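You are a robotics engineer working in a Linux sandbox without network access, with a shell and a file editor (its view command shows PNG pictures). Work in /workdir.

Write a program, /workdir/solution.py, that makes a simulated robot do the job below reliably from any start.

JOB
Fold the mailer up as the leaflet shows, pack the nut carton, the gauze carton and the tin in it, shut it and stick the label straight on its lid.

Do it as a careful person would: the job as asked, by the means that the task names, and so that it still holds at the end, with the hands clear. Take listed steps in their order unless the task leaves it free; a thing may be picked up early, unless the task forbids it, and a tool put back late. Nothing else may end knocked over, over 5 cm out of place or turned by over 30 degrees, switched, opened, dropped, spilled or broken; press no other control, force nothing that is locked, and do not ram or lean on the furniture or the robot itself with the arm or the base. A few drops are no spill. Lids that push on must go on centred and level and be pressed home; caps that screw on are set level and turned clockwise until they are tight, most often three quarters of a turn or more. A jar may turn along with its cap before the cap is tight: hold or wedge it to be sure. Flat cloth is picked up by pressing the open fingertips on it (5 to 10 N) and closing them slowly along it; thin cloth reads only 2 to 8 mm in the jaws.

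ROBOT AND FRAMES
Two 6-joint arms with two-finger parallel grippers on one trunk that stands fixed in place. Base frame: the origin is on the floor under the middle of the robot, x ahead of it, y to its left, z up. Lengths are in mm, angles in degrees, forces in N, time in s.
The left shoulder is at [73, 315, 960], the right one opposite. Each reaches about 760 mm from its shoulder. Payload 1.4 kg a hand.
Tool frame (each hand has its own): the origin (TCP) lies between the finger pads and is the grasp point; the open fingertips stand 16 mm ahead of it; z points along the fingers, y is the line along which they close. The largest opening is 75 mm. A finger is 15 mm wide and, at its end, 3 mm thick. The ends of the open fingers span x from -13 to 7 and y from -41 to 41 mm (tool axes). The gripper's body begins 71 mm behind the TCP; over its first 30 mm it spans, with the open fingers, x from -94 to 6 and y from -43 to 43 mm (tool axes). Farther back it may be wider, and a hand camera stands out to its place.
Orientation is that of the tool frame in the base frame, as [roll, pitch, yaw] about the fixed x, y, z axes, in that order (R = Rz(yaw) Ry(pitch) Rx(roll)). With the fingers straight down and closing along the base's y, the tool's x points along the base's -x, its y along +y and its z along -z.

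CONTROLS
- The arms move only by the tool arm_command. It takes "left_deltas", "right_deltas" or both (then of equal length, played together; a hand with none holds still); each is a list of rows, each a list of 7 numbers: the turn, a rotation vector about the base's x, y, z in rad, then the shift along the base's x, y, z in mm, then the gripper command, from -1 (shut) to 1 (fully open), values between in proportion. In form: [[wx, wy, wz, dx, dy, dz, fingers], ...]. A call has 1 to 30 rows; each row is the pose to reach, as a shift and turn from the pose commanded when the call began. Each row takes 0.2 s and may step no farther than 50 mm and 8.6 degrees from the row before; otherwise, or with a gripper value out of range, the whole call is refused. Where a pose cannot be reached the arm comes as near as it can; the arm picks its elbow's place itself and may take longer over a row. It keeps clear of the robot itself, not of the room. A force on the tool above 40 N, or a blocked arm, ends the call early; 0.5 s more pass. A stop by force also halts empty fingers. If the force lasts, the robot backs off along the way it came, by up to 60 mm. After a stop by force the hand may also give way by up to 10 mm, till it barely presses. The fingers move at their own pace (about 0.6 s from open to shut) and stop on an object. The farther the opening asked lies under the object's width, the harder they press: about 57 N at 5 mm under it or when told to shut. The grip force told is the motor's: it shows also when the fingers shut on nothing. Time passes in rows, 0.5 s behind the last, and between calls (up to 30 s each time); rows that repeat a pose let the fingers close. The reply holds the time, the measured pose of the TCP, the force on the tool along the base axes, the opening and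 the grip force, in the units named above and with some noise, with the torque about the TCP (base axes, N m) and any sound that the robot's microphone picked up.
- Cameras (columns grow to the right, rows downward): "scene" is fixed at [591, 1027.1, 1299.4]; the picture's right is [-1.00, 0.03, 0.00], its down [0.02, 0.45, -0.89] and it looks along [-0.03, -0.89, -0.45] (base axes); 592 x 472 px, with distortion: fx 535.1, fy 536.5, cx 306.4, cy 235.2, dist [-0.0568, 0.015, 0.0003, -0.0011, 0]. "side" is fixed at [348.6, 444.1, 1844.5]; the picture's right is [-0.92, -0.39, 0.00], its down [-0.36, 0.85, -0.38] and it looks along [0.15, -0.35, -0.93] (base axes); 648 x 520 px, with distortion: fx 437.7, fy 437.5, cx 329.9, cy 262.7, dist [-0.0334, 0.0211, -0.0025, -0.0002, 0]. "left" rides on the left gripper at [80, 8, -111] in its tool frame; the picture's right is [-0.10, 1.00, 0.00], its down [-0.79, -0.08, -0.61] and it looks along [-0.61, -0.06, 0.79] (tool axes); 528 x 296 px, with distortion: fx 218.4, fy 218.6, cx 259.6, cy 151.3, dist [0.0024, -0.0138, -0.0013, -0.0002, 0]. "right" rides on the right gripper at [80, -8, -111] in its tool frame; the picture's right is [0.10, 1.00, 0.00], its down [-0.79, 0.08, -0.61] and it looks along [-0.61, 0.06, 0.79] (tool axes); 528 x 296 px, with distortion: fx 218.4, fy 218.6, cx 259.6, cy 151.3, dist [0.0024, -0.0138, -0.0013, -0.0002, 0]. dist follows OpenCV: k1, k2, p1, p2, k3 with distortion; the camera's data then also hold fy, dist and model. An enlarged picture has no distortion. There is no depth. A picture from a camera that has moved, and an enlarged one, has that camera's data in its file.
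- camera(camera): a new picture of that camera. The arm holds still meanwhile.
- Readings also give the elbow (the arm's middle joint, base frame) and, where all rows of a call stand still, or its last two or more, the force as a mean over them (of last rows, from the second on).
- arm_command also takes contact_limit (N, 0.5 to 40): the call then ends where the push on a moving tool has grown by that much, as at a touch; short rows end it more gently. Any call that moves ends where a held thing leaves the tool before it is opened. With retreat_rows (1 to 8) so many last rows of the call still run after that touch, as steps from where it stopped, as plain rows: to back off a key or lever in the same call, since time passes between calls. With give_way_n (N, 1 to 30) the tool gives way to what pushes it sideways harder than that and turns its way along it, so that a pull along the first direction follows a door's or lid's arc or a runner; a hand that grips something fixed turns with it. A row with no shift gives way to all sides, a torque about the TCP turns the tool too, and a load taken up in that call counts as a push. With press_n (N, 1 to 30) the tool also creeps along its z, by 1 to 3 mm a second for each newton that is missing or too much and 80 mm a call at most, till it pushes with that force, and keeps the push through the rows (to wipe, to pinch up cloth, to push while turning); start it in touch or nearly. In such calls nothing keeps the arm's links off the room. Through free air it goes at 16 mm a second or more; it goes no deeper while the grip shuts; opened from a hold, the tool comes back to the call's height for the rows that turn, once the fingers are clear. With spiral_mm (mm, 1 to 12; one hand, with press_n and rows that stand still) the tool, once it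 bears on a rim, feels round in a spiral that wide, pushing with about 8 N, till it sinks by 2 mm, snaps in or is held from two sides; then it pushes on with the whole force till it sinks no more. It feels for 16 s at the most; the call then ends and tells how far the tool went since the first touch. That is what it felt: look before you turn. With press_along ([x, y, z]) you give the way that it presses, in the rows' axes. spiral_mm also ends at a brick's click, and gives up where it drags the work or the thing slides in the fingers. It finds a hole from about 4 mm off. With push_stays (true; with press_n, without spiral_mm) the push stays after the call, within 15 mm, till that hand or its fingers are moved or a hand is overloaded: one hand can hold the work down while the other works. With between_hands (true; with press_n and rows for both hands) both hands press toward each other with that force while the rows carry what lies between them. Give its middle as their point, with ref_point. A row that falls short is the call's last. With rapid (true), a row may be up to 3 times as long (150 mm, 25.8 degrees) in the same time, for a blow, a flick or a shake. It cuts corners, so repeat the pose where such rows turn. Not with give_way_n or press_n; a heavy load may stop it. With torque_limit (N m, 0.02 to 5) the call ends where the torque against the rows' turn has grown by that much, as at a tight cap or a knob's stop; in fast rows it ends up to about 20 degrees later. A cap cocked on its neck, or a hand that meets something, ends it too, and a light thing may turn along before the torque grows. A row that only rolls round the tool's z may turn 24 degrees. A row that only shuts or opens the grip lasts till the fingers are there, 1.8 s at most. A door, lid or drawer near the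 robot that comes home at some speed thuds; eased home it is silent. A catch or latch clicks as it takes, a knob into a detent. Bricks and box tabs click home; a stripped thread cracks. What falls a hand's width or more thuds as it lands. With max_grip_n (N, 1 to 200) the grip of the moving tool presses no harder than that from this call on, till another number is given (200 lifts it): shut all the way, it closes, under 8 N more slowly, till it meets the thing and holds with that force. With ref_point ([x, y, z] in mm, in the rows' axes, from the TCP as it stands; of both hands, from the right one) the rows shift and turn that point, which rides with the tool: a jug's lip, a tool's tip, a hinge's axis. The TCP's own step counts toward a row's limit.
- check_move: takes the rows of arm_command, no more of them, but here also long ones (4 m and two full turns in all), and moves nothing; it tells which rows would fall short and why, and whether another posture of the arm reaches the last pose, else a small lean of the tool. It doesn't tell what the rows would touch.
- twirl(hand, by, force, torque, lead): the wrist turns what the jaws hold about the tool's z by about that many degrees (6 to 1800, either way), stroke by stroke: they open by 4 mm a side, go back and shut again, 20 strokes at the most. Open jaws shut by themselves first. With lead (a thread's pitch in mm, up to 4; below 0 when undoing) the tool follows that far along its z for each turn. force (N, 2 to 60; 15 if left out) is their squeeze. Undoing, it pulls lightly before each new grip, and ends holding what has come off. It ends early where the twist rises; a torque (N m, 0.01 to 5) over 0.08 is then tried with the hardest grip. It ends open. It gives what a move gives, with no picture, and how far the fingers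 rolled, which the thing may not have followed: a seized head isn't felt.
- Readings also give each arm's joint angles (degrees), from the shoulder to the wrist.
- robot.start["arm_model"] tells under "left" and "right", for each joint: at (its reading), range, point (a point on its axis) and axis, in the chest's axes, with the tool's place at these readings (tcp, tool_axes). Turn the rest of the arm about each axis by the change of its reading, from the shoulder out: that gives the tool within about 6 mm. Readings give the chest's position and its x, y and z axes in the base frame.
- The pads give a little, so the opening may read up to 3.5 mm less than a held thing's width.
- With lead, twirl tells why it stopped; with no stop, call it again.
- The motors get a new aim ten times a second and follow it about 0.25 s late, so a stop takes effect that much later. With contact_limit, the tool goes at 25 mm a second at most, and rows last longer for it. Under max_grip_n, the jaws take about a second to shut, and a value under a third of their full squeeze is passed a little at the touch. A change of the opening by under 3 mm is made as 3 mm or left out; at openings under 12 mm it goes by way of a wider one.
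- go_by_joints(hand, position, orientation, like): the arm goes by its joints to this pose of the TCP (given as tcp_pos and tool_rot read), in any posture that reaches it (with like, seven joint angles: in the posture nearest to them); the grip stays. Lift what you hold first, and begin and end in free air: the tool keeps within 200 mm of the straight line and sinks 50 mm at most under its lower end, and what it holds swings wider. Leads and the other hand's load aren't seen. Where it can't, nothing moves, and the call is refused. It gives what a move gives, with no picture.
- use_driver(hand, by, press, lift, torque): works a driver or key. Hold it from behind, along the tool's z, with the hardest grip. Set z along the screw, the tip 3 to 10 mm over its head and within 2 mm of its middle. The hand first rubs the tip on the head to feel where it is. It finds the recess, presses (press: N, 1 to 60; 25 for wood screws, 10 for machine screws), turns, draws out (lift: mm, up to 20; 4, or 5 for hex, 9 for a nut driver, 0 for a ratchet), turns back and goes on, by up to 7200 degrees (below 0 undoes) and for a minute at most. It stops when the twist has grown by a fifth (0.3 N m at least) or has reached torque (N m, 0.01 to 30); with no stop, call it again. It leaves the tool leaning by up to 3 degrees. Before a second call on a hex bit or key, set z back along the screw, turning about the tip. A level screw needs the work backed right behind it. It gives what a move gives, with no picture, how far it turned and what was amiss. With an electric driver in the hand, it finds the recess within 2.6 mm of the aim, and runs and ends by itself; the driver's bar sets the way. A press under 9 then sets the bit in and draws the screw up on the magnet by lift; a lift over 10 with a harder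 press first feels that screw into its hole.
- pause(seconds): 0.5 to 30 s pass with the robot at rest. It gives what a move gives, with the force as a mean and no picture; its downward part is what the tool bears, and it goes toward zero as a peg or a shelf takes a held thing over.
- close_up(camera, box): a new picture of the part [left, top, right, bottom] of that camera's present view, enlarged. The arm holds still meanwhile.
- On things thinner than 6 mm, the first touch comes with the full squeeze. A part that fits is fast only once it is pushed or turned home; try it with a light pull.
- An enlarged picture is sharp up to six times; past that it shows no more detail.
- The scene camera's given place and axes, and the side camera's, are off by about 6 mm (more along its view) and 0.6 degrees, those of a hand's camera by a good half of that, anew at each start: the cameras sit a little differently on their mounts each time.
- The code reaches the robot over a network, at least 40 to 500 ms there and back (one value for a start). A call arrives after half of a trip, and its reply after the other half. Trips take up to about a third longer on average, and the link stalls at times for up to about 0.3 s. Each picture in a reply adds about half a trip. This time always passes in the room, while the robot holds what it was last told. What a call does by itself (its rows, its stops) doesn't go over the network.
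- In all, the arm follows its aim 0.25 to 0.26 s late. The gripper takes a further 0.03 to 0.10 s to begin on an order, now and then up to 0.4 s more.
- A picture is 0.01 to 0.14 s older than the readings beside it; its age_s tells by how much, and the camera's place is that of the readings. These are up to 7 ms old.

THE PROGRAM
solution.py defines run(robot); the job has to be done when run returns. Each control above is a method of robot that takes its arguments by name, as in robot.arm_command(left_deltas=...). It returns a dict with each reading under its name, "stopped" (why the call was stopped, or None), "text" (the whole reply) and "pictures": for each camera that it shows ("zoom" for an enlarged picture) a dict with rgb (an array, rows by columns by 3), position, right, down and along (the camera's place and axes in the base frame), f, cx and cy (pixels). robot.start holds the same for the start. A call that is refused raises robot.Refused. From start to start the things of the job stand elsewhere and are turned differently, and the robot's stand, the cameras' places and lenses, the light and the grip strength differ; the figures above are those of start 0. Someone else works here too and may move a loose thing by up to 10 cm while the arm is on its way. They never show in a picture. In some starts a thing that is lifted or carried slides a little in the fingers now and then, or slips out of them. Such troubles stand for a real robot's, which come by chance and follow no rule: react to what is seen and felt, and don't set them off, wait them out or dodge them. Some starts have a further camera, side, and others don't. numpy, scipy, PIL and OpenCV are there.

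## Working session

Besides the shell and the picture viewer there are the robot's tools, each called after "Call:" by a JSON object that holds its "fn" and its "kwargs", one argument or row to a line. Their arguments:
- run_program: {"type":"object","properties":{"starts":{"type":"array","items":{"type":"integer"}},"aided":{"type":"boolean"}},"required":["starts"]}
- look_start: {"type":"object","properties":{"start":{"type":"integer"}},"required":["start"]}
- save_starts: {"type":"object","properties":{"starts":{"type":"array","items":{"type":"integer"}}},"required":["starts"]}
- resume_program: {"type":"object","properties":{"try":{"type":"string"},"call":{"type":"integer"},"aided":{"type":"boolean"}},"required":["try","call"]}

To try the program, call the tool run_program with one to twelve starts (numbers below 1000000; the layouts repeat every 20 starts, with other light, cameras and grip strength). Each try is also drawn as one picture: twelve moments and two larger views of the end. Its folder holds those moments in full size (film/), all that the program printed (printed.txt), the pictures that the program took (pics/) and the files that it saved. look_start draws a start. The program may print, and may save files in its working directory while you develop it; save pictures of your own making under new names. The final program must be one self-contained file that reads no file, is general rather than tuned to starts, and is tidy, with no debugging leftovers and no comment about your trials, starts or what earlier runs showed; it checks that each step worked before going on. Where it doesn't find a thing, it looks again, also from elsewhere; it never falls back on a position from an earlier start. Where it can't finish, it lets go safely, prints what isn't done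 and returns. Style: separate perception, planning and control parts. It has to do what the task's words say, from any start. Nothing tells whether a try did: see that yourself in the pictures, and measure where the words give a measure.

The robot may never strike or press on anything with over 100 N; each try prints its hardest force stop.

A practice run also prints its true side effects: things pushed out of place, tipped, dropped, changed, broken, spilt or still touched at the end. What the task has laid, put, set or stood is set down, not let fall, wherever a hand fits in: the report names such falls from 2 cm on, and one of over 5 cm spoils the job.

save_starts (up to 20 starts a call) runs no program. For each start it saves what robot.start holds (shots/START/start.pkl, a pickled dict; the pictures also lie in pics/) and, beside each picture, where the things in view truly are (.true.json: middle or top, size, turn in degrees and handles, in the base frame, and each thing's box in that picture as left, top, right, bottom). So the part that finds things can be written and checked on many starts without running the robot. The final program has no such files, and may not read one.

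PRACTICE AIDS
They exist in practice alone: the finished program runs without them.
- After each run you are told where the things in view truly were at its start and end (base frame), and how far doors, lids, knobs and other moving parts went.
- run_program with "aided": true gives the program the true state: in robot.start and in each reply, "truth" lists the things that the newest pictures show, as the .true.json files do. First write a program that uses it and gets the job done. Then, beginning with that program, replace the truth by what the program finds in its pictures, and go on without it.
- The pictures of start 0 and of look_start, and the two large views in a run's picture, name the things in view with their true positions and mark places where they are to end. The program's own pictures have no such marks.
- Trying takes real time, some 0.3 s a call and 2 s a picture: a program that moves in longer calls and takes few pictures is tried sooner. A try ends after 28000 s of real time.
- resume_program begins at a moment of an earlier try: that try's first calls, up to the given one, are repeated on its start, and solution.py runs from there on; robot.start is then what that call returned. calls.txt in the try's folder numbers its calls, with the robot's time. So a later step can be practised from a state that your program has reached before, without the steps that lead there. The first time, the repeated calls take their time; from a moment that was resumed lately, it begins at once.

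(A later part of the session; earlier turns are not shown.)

```bash
cd /workdir && cat > /tmp/a.py <<'E'
w,p,j=ck('086_start35','shut_lid')
w.may_have_slid(1,1,flat_frame(405,10,-78));w.expect('lid',50);w.expect('tuck',48)
c,g=p.choose('left',*tucking(w,'left'));P=g[-1].pose;Gi=inverse(w.ground);print(g[-1].folds,(Gi@P)[:3,2])
fine=np.array([(x,y,z) for x in range(-70,71,2) for y in np.arange(200,231,1.) for z in (0,3)])
for name,way in ('axis',-P[:3,2]),('up',UP),('20',w.ground[:3,:3]@vec(0,-.34,.94)):
  for back in 0,5,10,15,20,30,40,60:
    Q=frame(p=back*way)@P
    a=next((a for a in range(40,91) if hand_shape('left',0).distances(Q,apply(w.panels(lid=a,back=90)['lid'],fine)).min()<0),90)
    print(name,back,apply(Gi@Q,[(-3,0,16),(6,0,16)])[:,1:].ravel(),a,'edge z',apply(Gi@w.panels(lid=a,back=90,tuck=175-a)['tuck'],(0,292.4,0))[1:])
E
cat tools/ck.py /tmp/a.py > b.py; python3 b.py
```

```text
{'back': 90, 'lid': np.float64(46.99090949032662), 'tuck': np.float64(122.8370531712283)} [ 0.   0.7 -0.8]
axis 0 [-33.7  62.8 -40.5  56.9] 57 edge z [-40.4  65.4]
axis 5 [-37.   66.5 -43.8  60.6] 61 edge z [-44.1  59.2]
axis 10 [-40.3  70.3 -47.   64.4] 66 edge z [-48.1  51.1]
axis 15 [-43.5  74.1 -50.3  68.2] 72 edge z [-51.9  40.9]
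axis 20 [-46.8  77.9 -53.6  72. ] 76 edge z [-53.9  33.9]
axis 30 [-53.4  85.4 -60.2  79.5] 90 edge z [-56.8   8.8]
axis 40 [-59.9  93.  -66.7  87.1] 90 edge z [-56.8   8.8]
axis 60 [-73.1 108.1 -79.9 102.2] 90 edge z [-56.8   8.8]
up 0 [-33.7  62.8 -40.5  56.9] 57 edge z [-40.4  65.4]
up 5 [-33.7  67.8 -40.5  61.9] 58 edge z [-41.4  63.9]
up 10 [-33.7  72.8 -40.5  66.9] 58 edge z [-41.4  63.9]
up 15 [-33.7  77.8 -40.5  71.9] 58 edge z [-41.4  63.9]
up 20 [-33.7  82.8 -40.5  76.9] 58 edge z [-41.4  63.9]
up 30 [-33.7  92.8 -40.5  86.9] 58 edge z [-41.4  63.9]
up 40 [-33.7 102.8 -40.5  96.9] 58 edge z [-41.4  63.9]
up 60 [-33.7 122.8 -40.5 116.9] 56 edge z [-39.5  66.9]
20 0 [-33.7  62.8 -40.5  56.9] 57 edge z [-40.4  65.4]
20 5 [-35.4  67.5 -42.2  61.6] 60 edge z [-43.2  60.8]
20 10 [-37.1  72.2 -43.9  66.3] 62 edge z [-45.   57.6]
20 15 [-38.8  76.9 -45.6  71. ] 64 edge z [-46.6  54.4]
20 20 [-40.5  81.6 -47.3  75.7] 67 edge z [-48.8  49.4]
20 30 [-43.9  91.  -50.7  85.1] 70 edge z [-50.8  44.3]
20 40 [-47.3 100.4 -54.1  94.5] 73 edge z [-52.5  39.2]
20 60 [-54.1 119.2 -60.9 113.3] 90 edge z [-56.8   8.8]
```

```bash
cd /workdir && grep -n "def panels" -A14 src/world.py && python3 - <<'E'
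exec(open('/tmp/sub.py').read())
# thresholds
sub('see',"def __init__(self, patch, hue, outline, height, yaws):\n        self.patch, self.hue, self.outline, self.height, self.yaws = rectangle(*patch), vec(*hue), outline, height, yaws",
"def __init__(self, patch, hue, outline, height, yaws, least):\n        self.patch, self.hue, self.outline, self.height = rectangle(*patch), vec(*hue), outline, height\n        self.yaws, self.least = yaws, least")
sub('see','one without height is a mere surround."""','one without height is a mere surround.\n    It is looked for at these yaws, and counts as seen from this least merit on."""')
sub('see',"ITEM_HEIGHT, range(0, 180, 10)),\n          'nut","ITEM_HEIGHT, range(0, 180, 10), 0.18),\n          'nut")
sub('see',"ITEM_HEIGHT, range(0, 180, 10)),\n          'tin","ITEM_HEIGHT, range(0, 180, 10), 0.3),\n          'tin")
sub('see',"ITEM_HEIGHT, (0,)),","ITEM_HEIGHT, (0,), 0.3),")
sub('see',"0, range(-90, 90, 10)),","0, range(-90, 90, 10), 0.48),")
sub('see',"0, range(-90, 90, 6))}","0, range(-90, 90, 6), 0.52)}")
sub('see',"share * (0.45 if looks.height else 0.55)","share * looks.least")
sub('see',"""None if less than this
    share of it shows.""","""None if its merit is under this
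    share of the least.""")
sub('job',"'peeled label', expected, 30, 0.9)","'peeled label', expected, 30)")
put('job','spot','''
    def spot(self, name, views, share=1.0, place=(480, 0), reach=570):
        """Note where these views show a thing. Returns whether they do."""
        plane = flat_frame(*place, -90)
        on_board = self.board is None or all(np.abs(apply(inverse(self.board), plane[:3, 3]))[:2] < (60, 120))
        plane[2, 3] = LABEL_LEVEL if name == 'label' else TABLE + max(BOARD * on_board, CARD * within_walls(self.world, plane))
        pose = find_thing(views, name, plane, reach, share)
        if pose is not None:
            self.found[name] = pose
            if name == 'label':
                self.planner.avoid('feeder', apply(pose, FEEDER))
        return pose is not None
''')
sub('job',"        self.planner.avoid('feeder', apply(self.found['label'], FEEDER))\n","")
put('job','search','''
    def search(self, name):
        """Look for a thing all over the table, until it shows beyond doubt; else take the best match."""
        views = []
        for hand, joints in product(HANDS, SURVEY):
            with suppress(Failed):
                self.park(OTHER[hand])
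                self.travel(hand, Goal(link_frames(hand, np.add(joints, (-12, 0, 0, 0, 0, 0)))[6], 0))
                views.append(self.rig.picture(hand))
                if self.spot(name, views[-1:], 2):
                    return
        if not views or not self.spot(name, views):
            raise Failed(f'the {name} is not to be seen')
''')
put('job','locate','''
    def locate(self, hand, name):
        """A thing's pose, from a close look."""
        for dip in (62, 72, 54) * 2:
            last = self.found[name][:3, 3]
            if not self.spot(name, [self.peer(hand, last, dip, 250, 100)], 1, last[:2], 130):
                if dip == 72:
                    self.search(name)
            elif np.linalg.norm(self.found[name][:2, 3] - last[:2]) < 30:
                return self.found[name]
        raise Failed(f'the {name} cannot be made out')
''')
put('job','within_walls','')
put('job','shows','''
    def shows(self, name, spot, within, share=1.0):
        """Whether a thing shows this near a spot of the mailer; as light may glare, from two sides."""
        plane = self.world.ground @ frame(p=spot[2] * UP)
        for hand, dip in ('left', 68), ('right', 78):
            pose = find_thing([self.peer(hand, plane[:3, 3], dip, 340 - spot[2], 110)], name, plane, 90, share)
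            self.trace(f'shows {name} {pose is not None and (apply(inverse(plane), pose[:3, 3])[:2], round(yaw_of(inverse(plane) @ pose)))}', hand)
            if pose is not None and all(np.abs(apply(inverse(plane), pose[:3, 3]) - spot)[:2] < within):
                return True
        return False
''')
put('job','pack_items','''
    def pack_item(self, name):
        """An item that falls from the fingers or misses its berth is taken up again, also from inside the mailer."""
        def attempt(hand):
            pose = self.locate(hand, name)
            self.bring(self.planner.packing_place(hand, name, pose))
            self.pack(hand, name, pose)

        try:
            self.until(lambda: name in self.set_down and self.shows(name, (*BERTHS[name][1], CARD), 7, 0.4), f'the {name} is not packed',
                       *(partial(attempt, hand) for hand in ('left', 'left', 'left', 'right', 'left')))
        except Failed:
            if not self.shows(name, (0, 0, CARD), (60, 36)):
                raise

    def pack_items(self):
        for name in ITEMS:
            self.pack_item(name)
''')
sub('job',"self.shows('peeled label', LABEL_SPOT[2], 1)","self.shows('peeled label', LABEL_SPOT, 40)")
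sub('job',"self.found, self.table_edge, self.board, self.home = {}, None, None, None","self.table_edge, self.board, self.home = None, None, None")
sub('job',"self.former, self.doubted, self.label_grip = self.world.folds, {}, None","self.former, self.doubted, self.found = self.world.folds, {}, {}\n        self.set_down, self.label_grip = set(), None")
put('job','pack','''
    def pack(self, hand, name, pose):
        """Carry an item from this pose into the mailer; if that fails, back again."""
        rig, width = self.rig, ITEMS[name][0]
        work = self.plan(hand, packing(self.world, name, pose))
        self.travel(hand, work[0])
        seen = find_thing([rig.picture(hand)], name, pose, 30, 0.5)
        self.trace(f'seen {seen is not None and apply(inverse(pose), seen[:3, 3])}', hand)
        if seen is None or apart(seen, pose)[0] > 10:
            self.doubt(name, pose)
        self.descend(hand, work[1:3])
        self.set_down.discard(name)
        rig.grip(hand, 0, ITEM_GRIP)
        rig.laden.add(hand)
        try:
            self.check_grip(hand, width, name)
            rig.move({hand: [work[3].pose]}, speed=12)
            self.approach(hand, Goal(work[4].pose, 0))
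            self.check_grip(hand, width, name)
            self.descend(hand, work[5:7])
            rig.move({hand: [work[7].pose]}, speed=4)
            self.check_grip(hand, width, name)
        except Failed:
            if rig.grip(hand, 0, ITEM_GRIP) < width - 5:
                self.found[name] = flat_frame(*rig.tip(hand)[:2], 0)
            elif apart(rig.goal[hand], work[2].pose)[0] > 5:
                self.travel(hand, Goal(work[3].pose, 0))
                self.descend(hand, work[1:3])
            rig.laden.remove(hand)
            rig.grip(hand, work[2].gap)
            raise
        rig.laden.remove(hand)
        rig.grip(hand, work[7].gap)
        self.set_down.add(name)
        self.found[name] = flat_frame(*rig.tip(hand)[:2], 0)
        rig.move({hand: [frame(p=24 * UP) @ work[7].pose, work[4].pose]}, speed=8)
''')
put('job','descend','''
    def descend(self, hand, goals):
        rig = self.rig
        rig.move({hand: [goals[0].pose]}, speed=10)
        rig.settle(hand)
        rig.move({hand: [goals[1].pose]}, speed=4)
        if rig.tip(hand)[2] > apply(goals[1].pose, TIP)[2] + 8:
            raise Failed('something is in the way')
''')
sub('job',"self.planner, self.holding = Planner(self.world), {}","self.planner, self.holding = Planner(self.world, rig.laden), {}")
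sub('plan',"""    def __init__(self, world):
        self.world, self.solids, self.things, self.laden = world, {}, {}, set()""","""    def __init__(self, world, laden):
        self.world, self.solids, self.things, self.laden = world, {}, {}, laden""")
s=open('src/job.py').read().replace('self.planner.laden','self.rig.laden');open('src/job.py','w').write(s)
sub('ctl',"self.sounds, self.adrift = [], set()","self.sounds, self.adrift, self.laden = [], set(), set()")
sub('ctl',"1 if 'left the tool' in text else","1 if 'left the tool' in text and not self.laden else")
sub('dev',"j.planner.laden=r.extra['laden']","0")
sub('dev',"r.__dict__.setdefault('adrift',set())","r.__dict__.setdefault('laden',set())")
sub('job',"BOX_PLACE = vec(392, 17, -88)\n","")
sub('plan',"HOME = vec(385, 0, -89)\n","HOME, BOX_PLACE = vec(385, 0, -89), vec(406, 10, -78)\n")
put('plan','packing','''
def within_walls(world, pose):
    return all(np.abs(apply(inverse(world.ground), pose[:3, 3]))[:2] < (78, 50))


def packing(world, name, pose, place=None):
    """The fingers take an item, which stands in this pose, by its sides, set it down in the mailer and slide it into
    its berth. BERTHS has these two spots, and how far ahead of its middle the item is held."""
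    folds = {} if place is None else {'place': tuple(place)}
    floor = (flat_frame(*place) if folds else world.ground) @ frame(p=CARD * UP)
    width, (*spots, ahead) = ITEMS[name][0], BERTHS[name]
    first, slack = (90, 14) if within_walls(world, pose) else (45, 22)

    def path(lean, more, turn):
        take = pose @ frame(rot(UP, turn)) @ reaching_in(lean + more, 0, ahead)
        put, end = (floor @ reaching_in(lean, x, y + ahead) for x, y in spots)
        goals = [(take, up, width + slack) for up in (first, 20, 0)] + [(take, max(first, 50), width)]
        goals += [(put, up, width) for up in (90, 24, 1)] + [(end, 0, width + 6)]
        return [Goal(frame(p=up * UP) @ P, gap, folds=folds, snug=6) for P, up, gap in goals]
    lean = np.interp(np.mean(spots, 0)[1] + ahead, (-18, -3, 5, 17), (26, 34, 38, 40))
    turns = range(0, 360, 15) if name == 'tin' else (0, 180)
    return [(abs(off) / 4 + abs(more) / 3, lean + off, more, turn)
            for off, more, turn in product((-2, 0, 2), (-12, -6, 0, 7, 14), turns)], path
''')
sub('plan','''    def mailer_cloud(self''','''    def packing_place(self, hand, name, pose):
        """A place for the mailer in which this hand can pack the item; the present one, if that will do."""
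        def cost(place):
            with suppress(Failed):
                return self.choose(hand, *packing(self.world, name, pose, place))[0]
            return np.inf
        now, rightmost = self.world.x[[0, 1, 5]], self.solids['feeder'][:, 1].max() + 150
        if cost(now) < 3.5 or within_walls(self.world, pose):
            return now
        places = [vec(x, max(y, rightmost), yaw) for y in (BOX_PLACE[1], -30, -70) for x, yaw in (BOX_PLACE[::2], (392, -88))]
        return min([now] + places, key=lambda place: max(cost(place), 2))

    def mailer_cloud(self''')
# moved mailer
put('job','approach','''
    def confirm(self, hand):
        """See from where the hand is that the mailer is still in its place."""
        score, samples = likeness(self.world, [self.rig.picture(hand)], slack=4).sum(1)
        self.trace(f'near {score / max(samples, 1):.2f}/{samples:.0f}', hand)
        if score < 0.3 * samples - 3:
            self.doubt('mailer', self.world.ground)

    def approach(self, hand, goal):
        self.travel(hand, goal)
        if set(self.holding.values()) <= {'down'}:
            self.confirm(hand)
''')
sub('job',"""        rig.move({hand: work[1:2]}, speed=8)
        rig.settle(hand)
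        rig.move({hand: [Goal(work[1].pose, 0)]}""","""        rig.move({hand: work[1:2]}, speed=8)
        self.confirm(hand)
        rig.settle(hand)
        rig.move({hand: [Goal(work[1].pose, 0)]}""")
sub('job',"""            rig.move({hand: [Goal(link_frames(hand, q)[6], goal.gap) for q in way]}, speed=45, turn=8)""",
"""            gaps = np.interp(range(len(way)), (len(way) - 4, len(way) - 1), (max(goal.gap, rig.gap[hand]), goal.gap))
            rig.move({hand: [Goal(link_frames(hand, q)[6], gap) for q, gap in zip(way, gaps)]}, speed=45, turn=8)""")
sub('job',"""        rig.move({hand: work[-2:] + [Goal(work[-1].pose, 36)]}, speed=5, dwell=3)
        rig.move({hand: [work[-1].pose @ frame(p=-45 * UP)]}, speed=10)
""","""        rig.move({hand: work[-2:]}, speed=5)
        self.release(hand)
""")
sub('job',"""        rig.move({hand: [frame(p=6 * UP) @ P for P in poses] + [poses[-1], Goal(poses[-1], 0, -8 * UP)]}, speed=10)
""","""        rig.move({hand: [frame(p=6 * UP) @ P for P in poses]}, speed=10)
        self.trace('carried', hand)
        rig.move({hand: [poses[-1], Goal(poses[-1], 0, -8 * UP)]}, speed=10)
        self.trace('set', hand)
""")
E
grep -n "self.travel(hand, work\[0\])" src/job.py; grep -n "def taking" -A30 src/plan.py
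```

```text
154:    def panels(self, **folds):
155-        return panel_frames(self.base, {**self.folds, **folds})
156-
157-    def tool(self, posture):
158-        return posture.true_frames(self.x[self.at[posture.hand]])[-1]
159-
160-    def _forget(self, index, value, spread):
161-        self.cov[index, :] = self.cov[:, index] = 0
162-        self.cov[index, index] = spread ** 2
163-        if value is not None:
164-            self.x[index] = value
165-
166-    def expect(self, crease, angle=None, spread=10.0):
167-        self._forget(ANGLES[crease], angle, spread)
168-
146:        self.travel(hand, work[0])
168:        self.travel(hand, work[0])
263:        self.travel(hand, work[0])
278:        self.travel(hand, work[0])
307:        self.travel(hand, work[0])
351:        self.travel(hand, work[0])
371:        self.travel(hand, work[0])
402:        self.travel(hand, work[0])
410:def taking(world, creases, panel, edge, inward, force, angle, states):
411-    """One finger reaches under a slightly raised edge and lifts it until the panel lies between the open fingers, which
412-    then shut and carry it through these states."""
413-    now = world.folds[creases[-1]]
414-    shares = np.linspace(0, 1, 7)
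415-    arc = list(edge_track(world, creases, panel, edge, inward, now + shares * (angle - now)))
416-    start, ahead = arc[0][1], unit(arc[0][2] * (1, 1, 0))
417-    face = np.cross(arc[-1][2], np.cross(UP, ahead))
418-    under = np.clip(start[2] - TABLE, 3, GRIP_DEPTH)
419-
420-    def path(R):
421-        pad = rear_pad(R, ahead, PRY_GAP, under)
422-        goals = [Goal(placed(R, start - back * ahead + up * UP, pad), PRY_GAP) for back, up in ((20, 50), (12, 10), (9, 0))]
423-        end = facing(R[:, 2] - (R[:, 2] @ face) * face, np.sign(R[:, 1] @ face) * face)
424-        for s, (folds, p, way) in zip(shares, arc):
425-            pad[2] = TIP[2] - under - (GRIP_DEPTH - under) * max(0, 2 * s - 1)
426-            push = force * min(1, 2 - 2 * s) * unit(way + ahead)
427-            goals.append(Goal(placed(blend(frame(R), frame(end), s)[:3, :3], p, pad), PRY_GAP, push, folds))
428-        grip = placed(end, p + CARD / 2 * face, pad * (1, 0, 1))
429-        return goals + [Goal(pose, 0, folds=state, touch=(panel,), alone=state is not folds)
430-                        for pose, state in zip(carrying(world, grip, panel, [folds] + states), [folds] + states)]
431-    return fan(facing(0.33 * ahead - UP, ahead), (-4, 0, 4), range(-32, 33, 8), weights=(9, 3, 0)), path
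432-
433-
434-def carrying(world, pose, panel, states):
435-    """The poses of a tool that grips a panel while the mailer goes through these states, from the first on."""
436-    frames = [world.panels(**folds)[panel] for folds in states]
437-    return [F @ inverse(frames[0]) @ pose for F in frames]
438-
439-
440-def behind(F, panel, edge, inward, depth, R, finger=0):
```

```bash
cd /workdir && sed -i '146s/self.travel/self.approach/;168s/self.travel/self.approach/;351s/self.travel/self.approach/;371s/self.travel/self.approach/' src/job.py && python3 - <<'E'
exec(open('/tmp/sub.py').read())
sub('job','''            if rig.grip(hand, 0, ITEM_GRIP) < width - 5:
                self.found[name] = flat_frame(*rig.tip(hand)[:2], 0)
            elif apart(rig.goal[hand], work[2].pose)[0] > 5:
                self.travel(hand, Goal(work[3].pose, 0))
                self.descend(hand, work[1:3])
            rig.laden.remove(hand)
            rig.grip(hand, work[2].gap)
            raise
        rig.laden.remove(hand)
        rig.grip(hand, work[7].gap)
        self.set_down.add(name)
        self.found[name] = flat_frame(*rig.tip(hand)[:2], 0)
''','''            with suppress(Failed):
                if rig.grip(hand, 0, ITEM_GRIP) > width - 5 and apart(rig.goal[hand], work[2].pose)[0] > 5:
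                    self.travel(hand, Goal(work[3].pose, 0))
                    self.descend(hand, work[1:3])
            rig.grip(hand, work[2].gap)
            raise
        finally:
            rig.laden.remove(hand)
            self.found[name] = flat_frame(*rig.tip(hand)[:2], 0)
        rig.grip(hand, work[7].gap)
        self.set_down.add(name)
''')
E
sed -i 's/p=Planner(w)/p=Planner(w,set())/' tools/ck.py
cat > /tmp/e.py <<'E'
class X(DevJob):
    def tuck_in(self, hand):
        rig, world, other = self.rig, self.world, OTHER[hand]
        work = self.plan(hand, tucking(world, hand))
        self.approach(hand, work[0])
        def snap(t): rig.say(t);rig.snap('scene',(0,-30,100),70,t)
        rig.move({hand: work[1:-1]}, speed=5);snap('over')
        rig.move({hand: work[-1:]}, speed=5)
        rig.wait(10);snap('dip')
        world.expect('lid', 44)
        world.expect('tuck', 120)
        self.holding = {hand: 'flap'}
        rig.move({other: [rig.tool(other), frame(p=(0, 15 * SIDE[other], 25)) @ rig.tool(other)]}, speed=8)
        press = self.plan(other, closing(world, other, (55 * SIDE[hand], 190), (44, 49, 54, 59, 64, 73, 86), 2.5))
        self.travel(other, press[0])
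        rig.move({other: press[1:3]}, speed=4);snap('touch')
        P=rig.goal[hand]
        for g,back in zip(press[3:],(0,0,5,10,20,40)):
            rig.move({other:[g],hand:[Goal(P@frame(p=-back*UP),0,work[-1].push*max(0,1-back/20))]},speed=3);snap(f'b{back}')
        rig.move({hand: [P @ frame(p=-60 * UP)]})
        rig.move({other: press[-2:]}, speed=8)
        self.holding.clear()
        world.expect('lid', 78)
        world.expect('tuck', 99)
@guarded
def run(robot):
    j=resumed(robot);j.__class__=X;j.go('shut_lid')
E
./mk.sh < /tmp/full.py;  (timeout 560 ./fk.sh 31 > /tmp/f21.txt &  timeout 560 ./fk.sh 23 > /tmp/f23.txt; wait); cut -c1-200 /tmp/f21.txt /tmp/f23.txt | grep -v 'located\|things\|why\|gap'
```

```text
== survey 0s cpu 1s
leaflet 750.0
== centre_blank 7s cpu 8s
== raise_long_walls 8s cpu 9s
== build_left_side 22s cpu 23s
== build_right_side 28s cpu 28s
== pack_items 30s cpu 30s
FAILED no clear pose for the right hand
FAILED no clear pose for the right hand
== fold_wings 74s cpu 73s
== shut_lid 76s cpu 74s
== stick_label 78s cpu 77s
calls 799 pics 308 sim 2456 cpu 80
== survey 0s cpu 0s
leaflet 768.0
== centre_blank 7s cpu 8s
== raise_long_walls 10s cpu 10s
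== build_left_side 28s cpu 28s
== build_right_side 31s cpu 31s
== pack_items 35s cpu 35s
FAILED no clear pose for the right hand
FAILED no clear pose for the right hand
== fold_wings 80s cpu 79s
== shut_lid 82s cpu 81s
== stick_label 84s cpu 83s
calls 834 pics 326 sim 2540 cpu 86
```

```bash
cd /workdir && wc src/*.py && cat /tmp/e.py
```

```text
   212   1290  11120 src/ctl.py
   172    605  11567 src/dev.py
   128    559   3690 src/geo.py
   725   3578  35170 src/job.py
   166   1160   8439 src/model.py
   734   5702  39983 src/plan.py
   278   2026  15663 src/see.py
   398   2649  20328 src/world.py
  2813  17569 145960 total
class X(DevJob):
    def tuck_in(self, hand):
        rig, world, other = self.rig, self.world, OTHER[hand]
        work = self.plan(hand, tucking(world, hand))
        self.approach(hand, work[0])
        def snap(t): rig.say(t);rig.snap('scene',(0,-30,100),70,t)
        rig.move({hand: work[1:-1]}, speed=5);snap('over')
        rig.move({hand: work[-1:]}, speed=5)
        rig.wait(10);snap('dip')
        world.expect('lid', 44)
        world.expect('tuck', 120)
        self.holding = {hand: 'flap'}
        rig.move({other: [rig.tool(other), frame(p=(0, 15 * SIDE[other], 25)) @ rig.tool(other)]}, speed=8)
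        press = self.plan(other, closing(world, other, (55 * SIDE[hand], 190), (44, 49, 54, 59, 64, 73, 86), 2.5))
        self.travel(other, press[0])
        rig.move({other: press[1:3]}, speed=4);snap('touch')
        P=rig.goal[hand]
        for g,back in zip(press[3:],(0,0,5,10,20,40)):
            rig.move({other:[g],hand:[Goal(P@frame(p=-back*UP),0,work[-1].push*max(0,1-back/20))]},speed=3);snap(f'b{back}')
        rig.move({hand: [P @ frame(p=-60 * UP)]})
        rig.move({other: press[-2:]}, speed=8)
        self.holding.clear()
        world.expect('lid', 78)
        world.expect('tuck', 99)
@guarded
def run(robot):
    j=resumed(robot);j.__class__=X;j.go('shut_lid')
```

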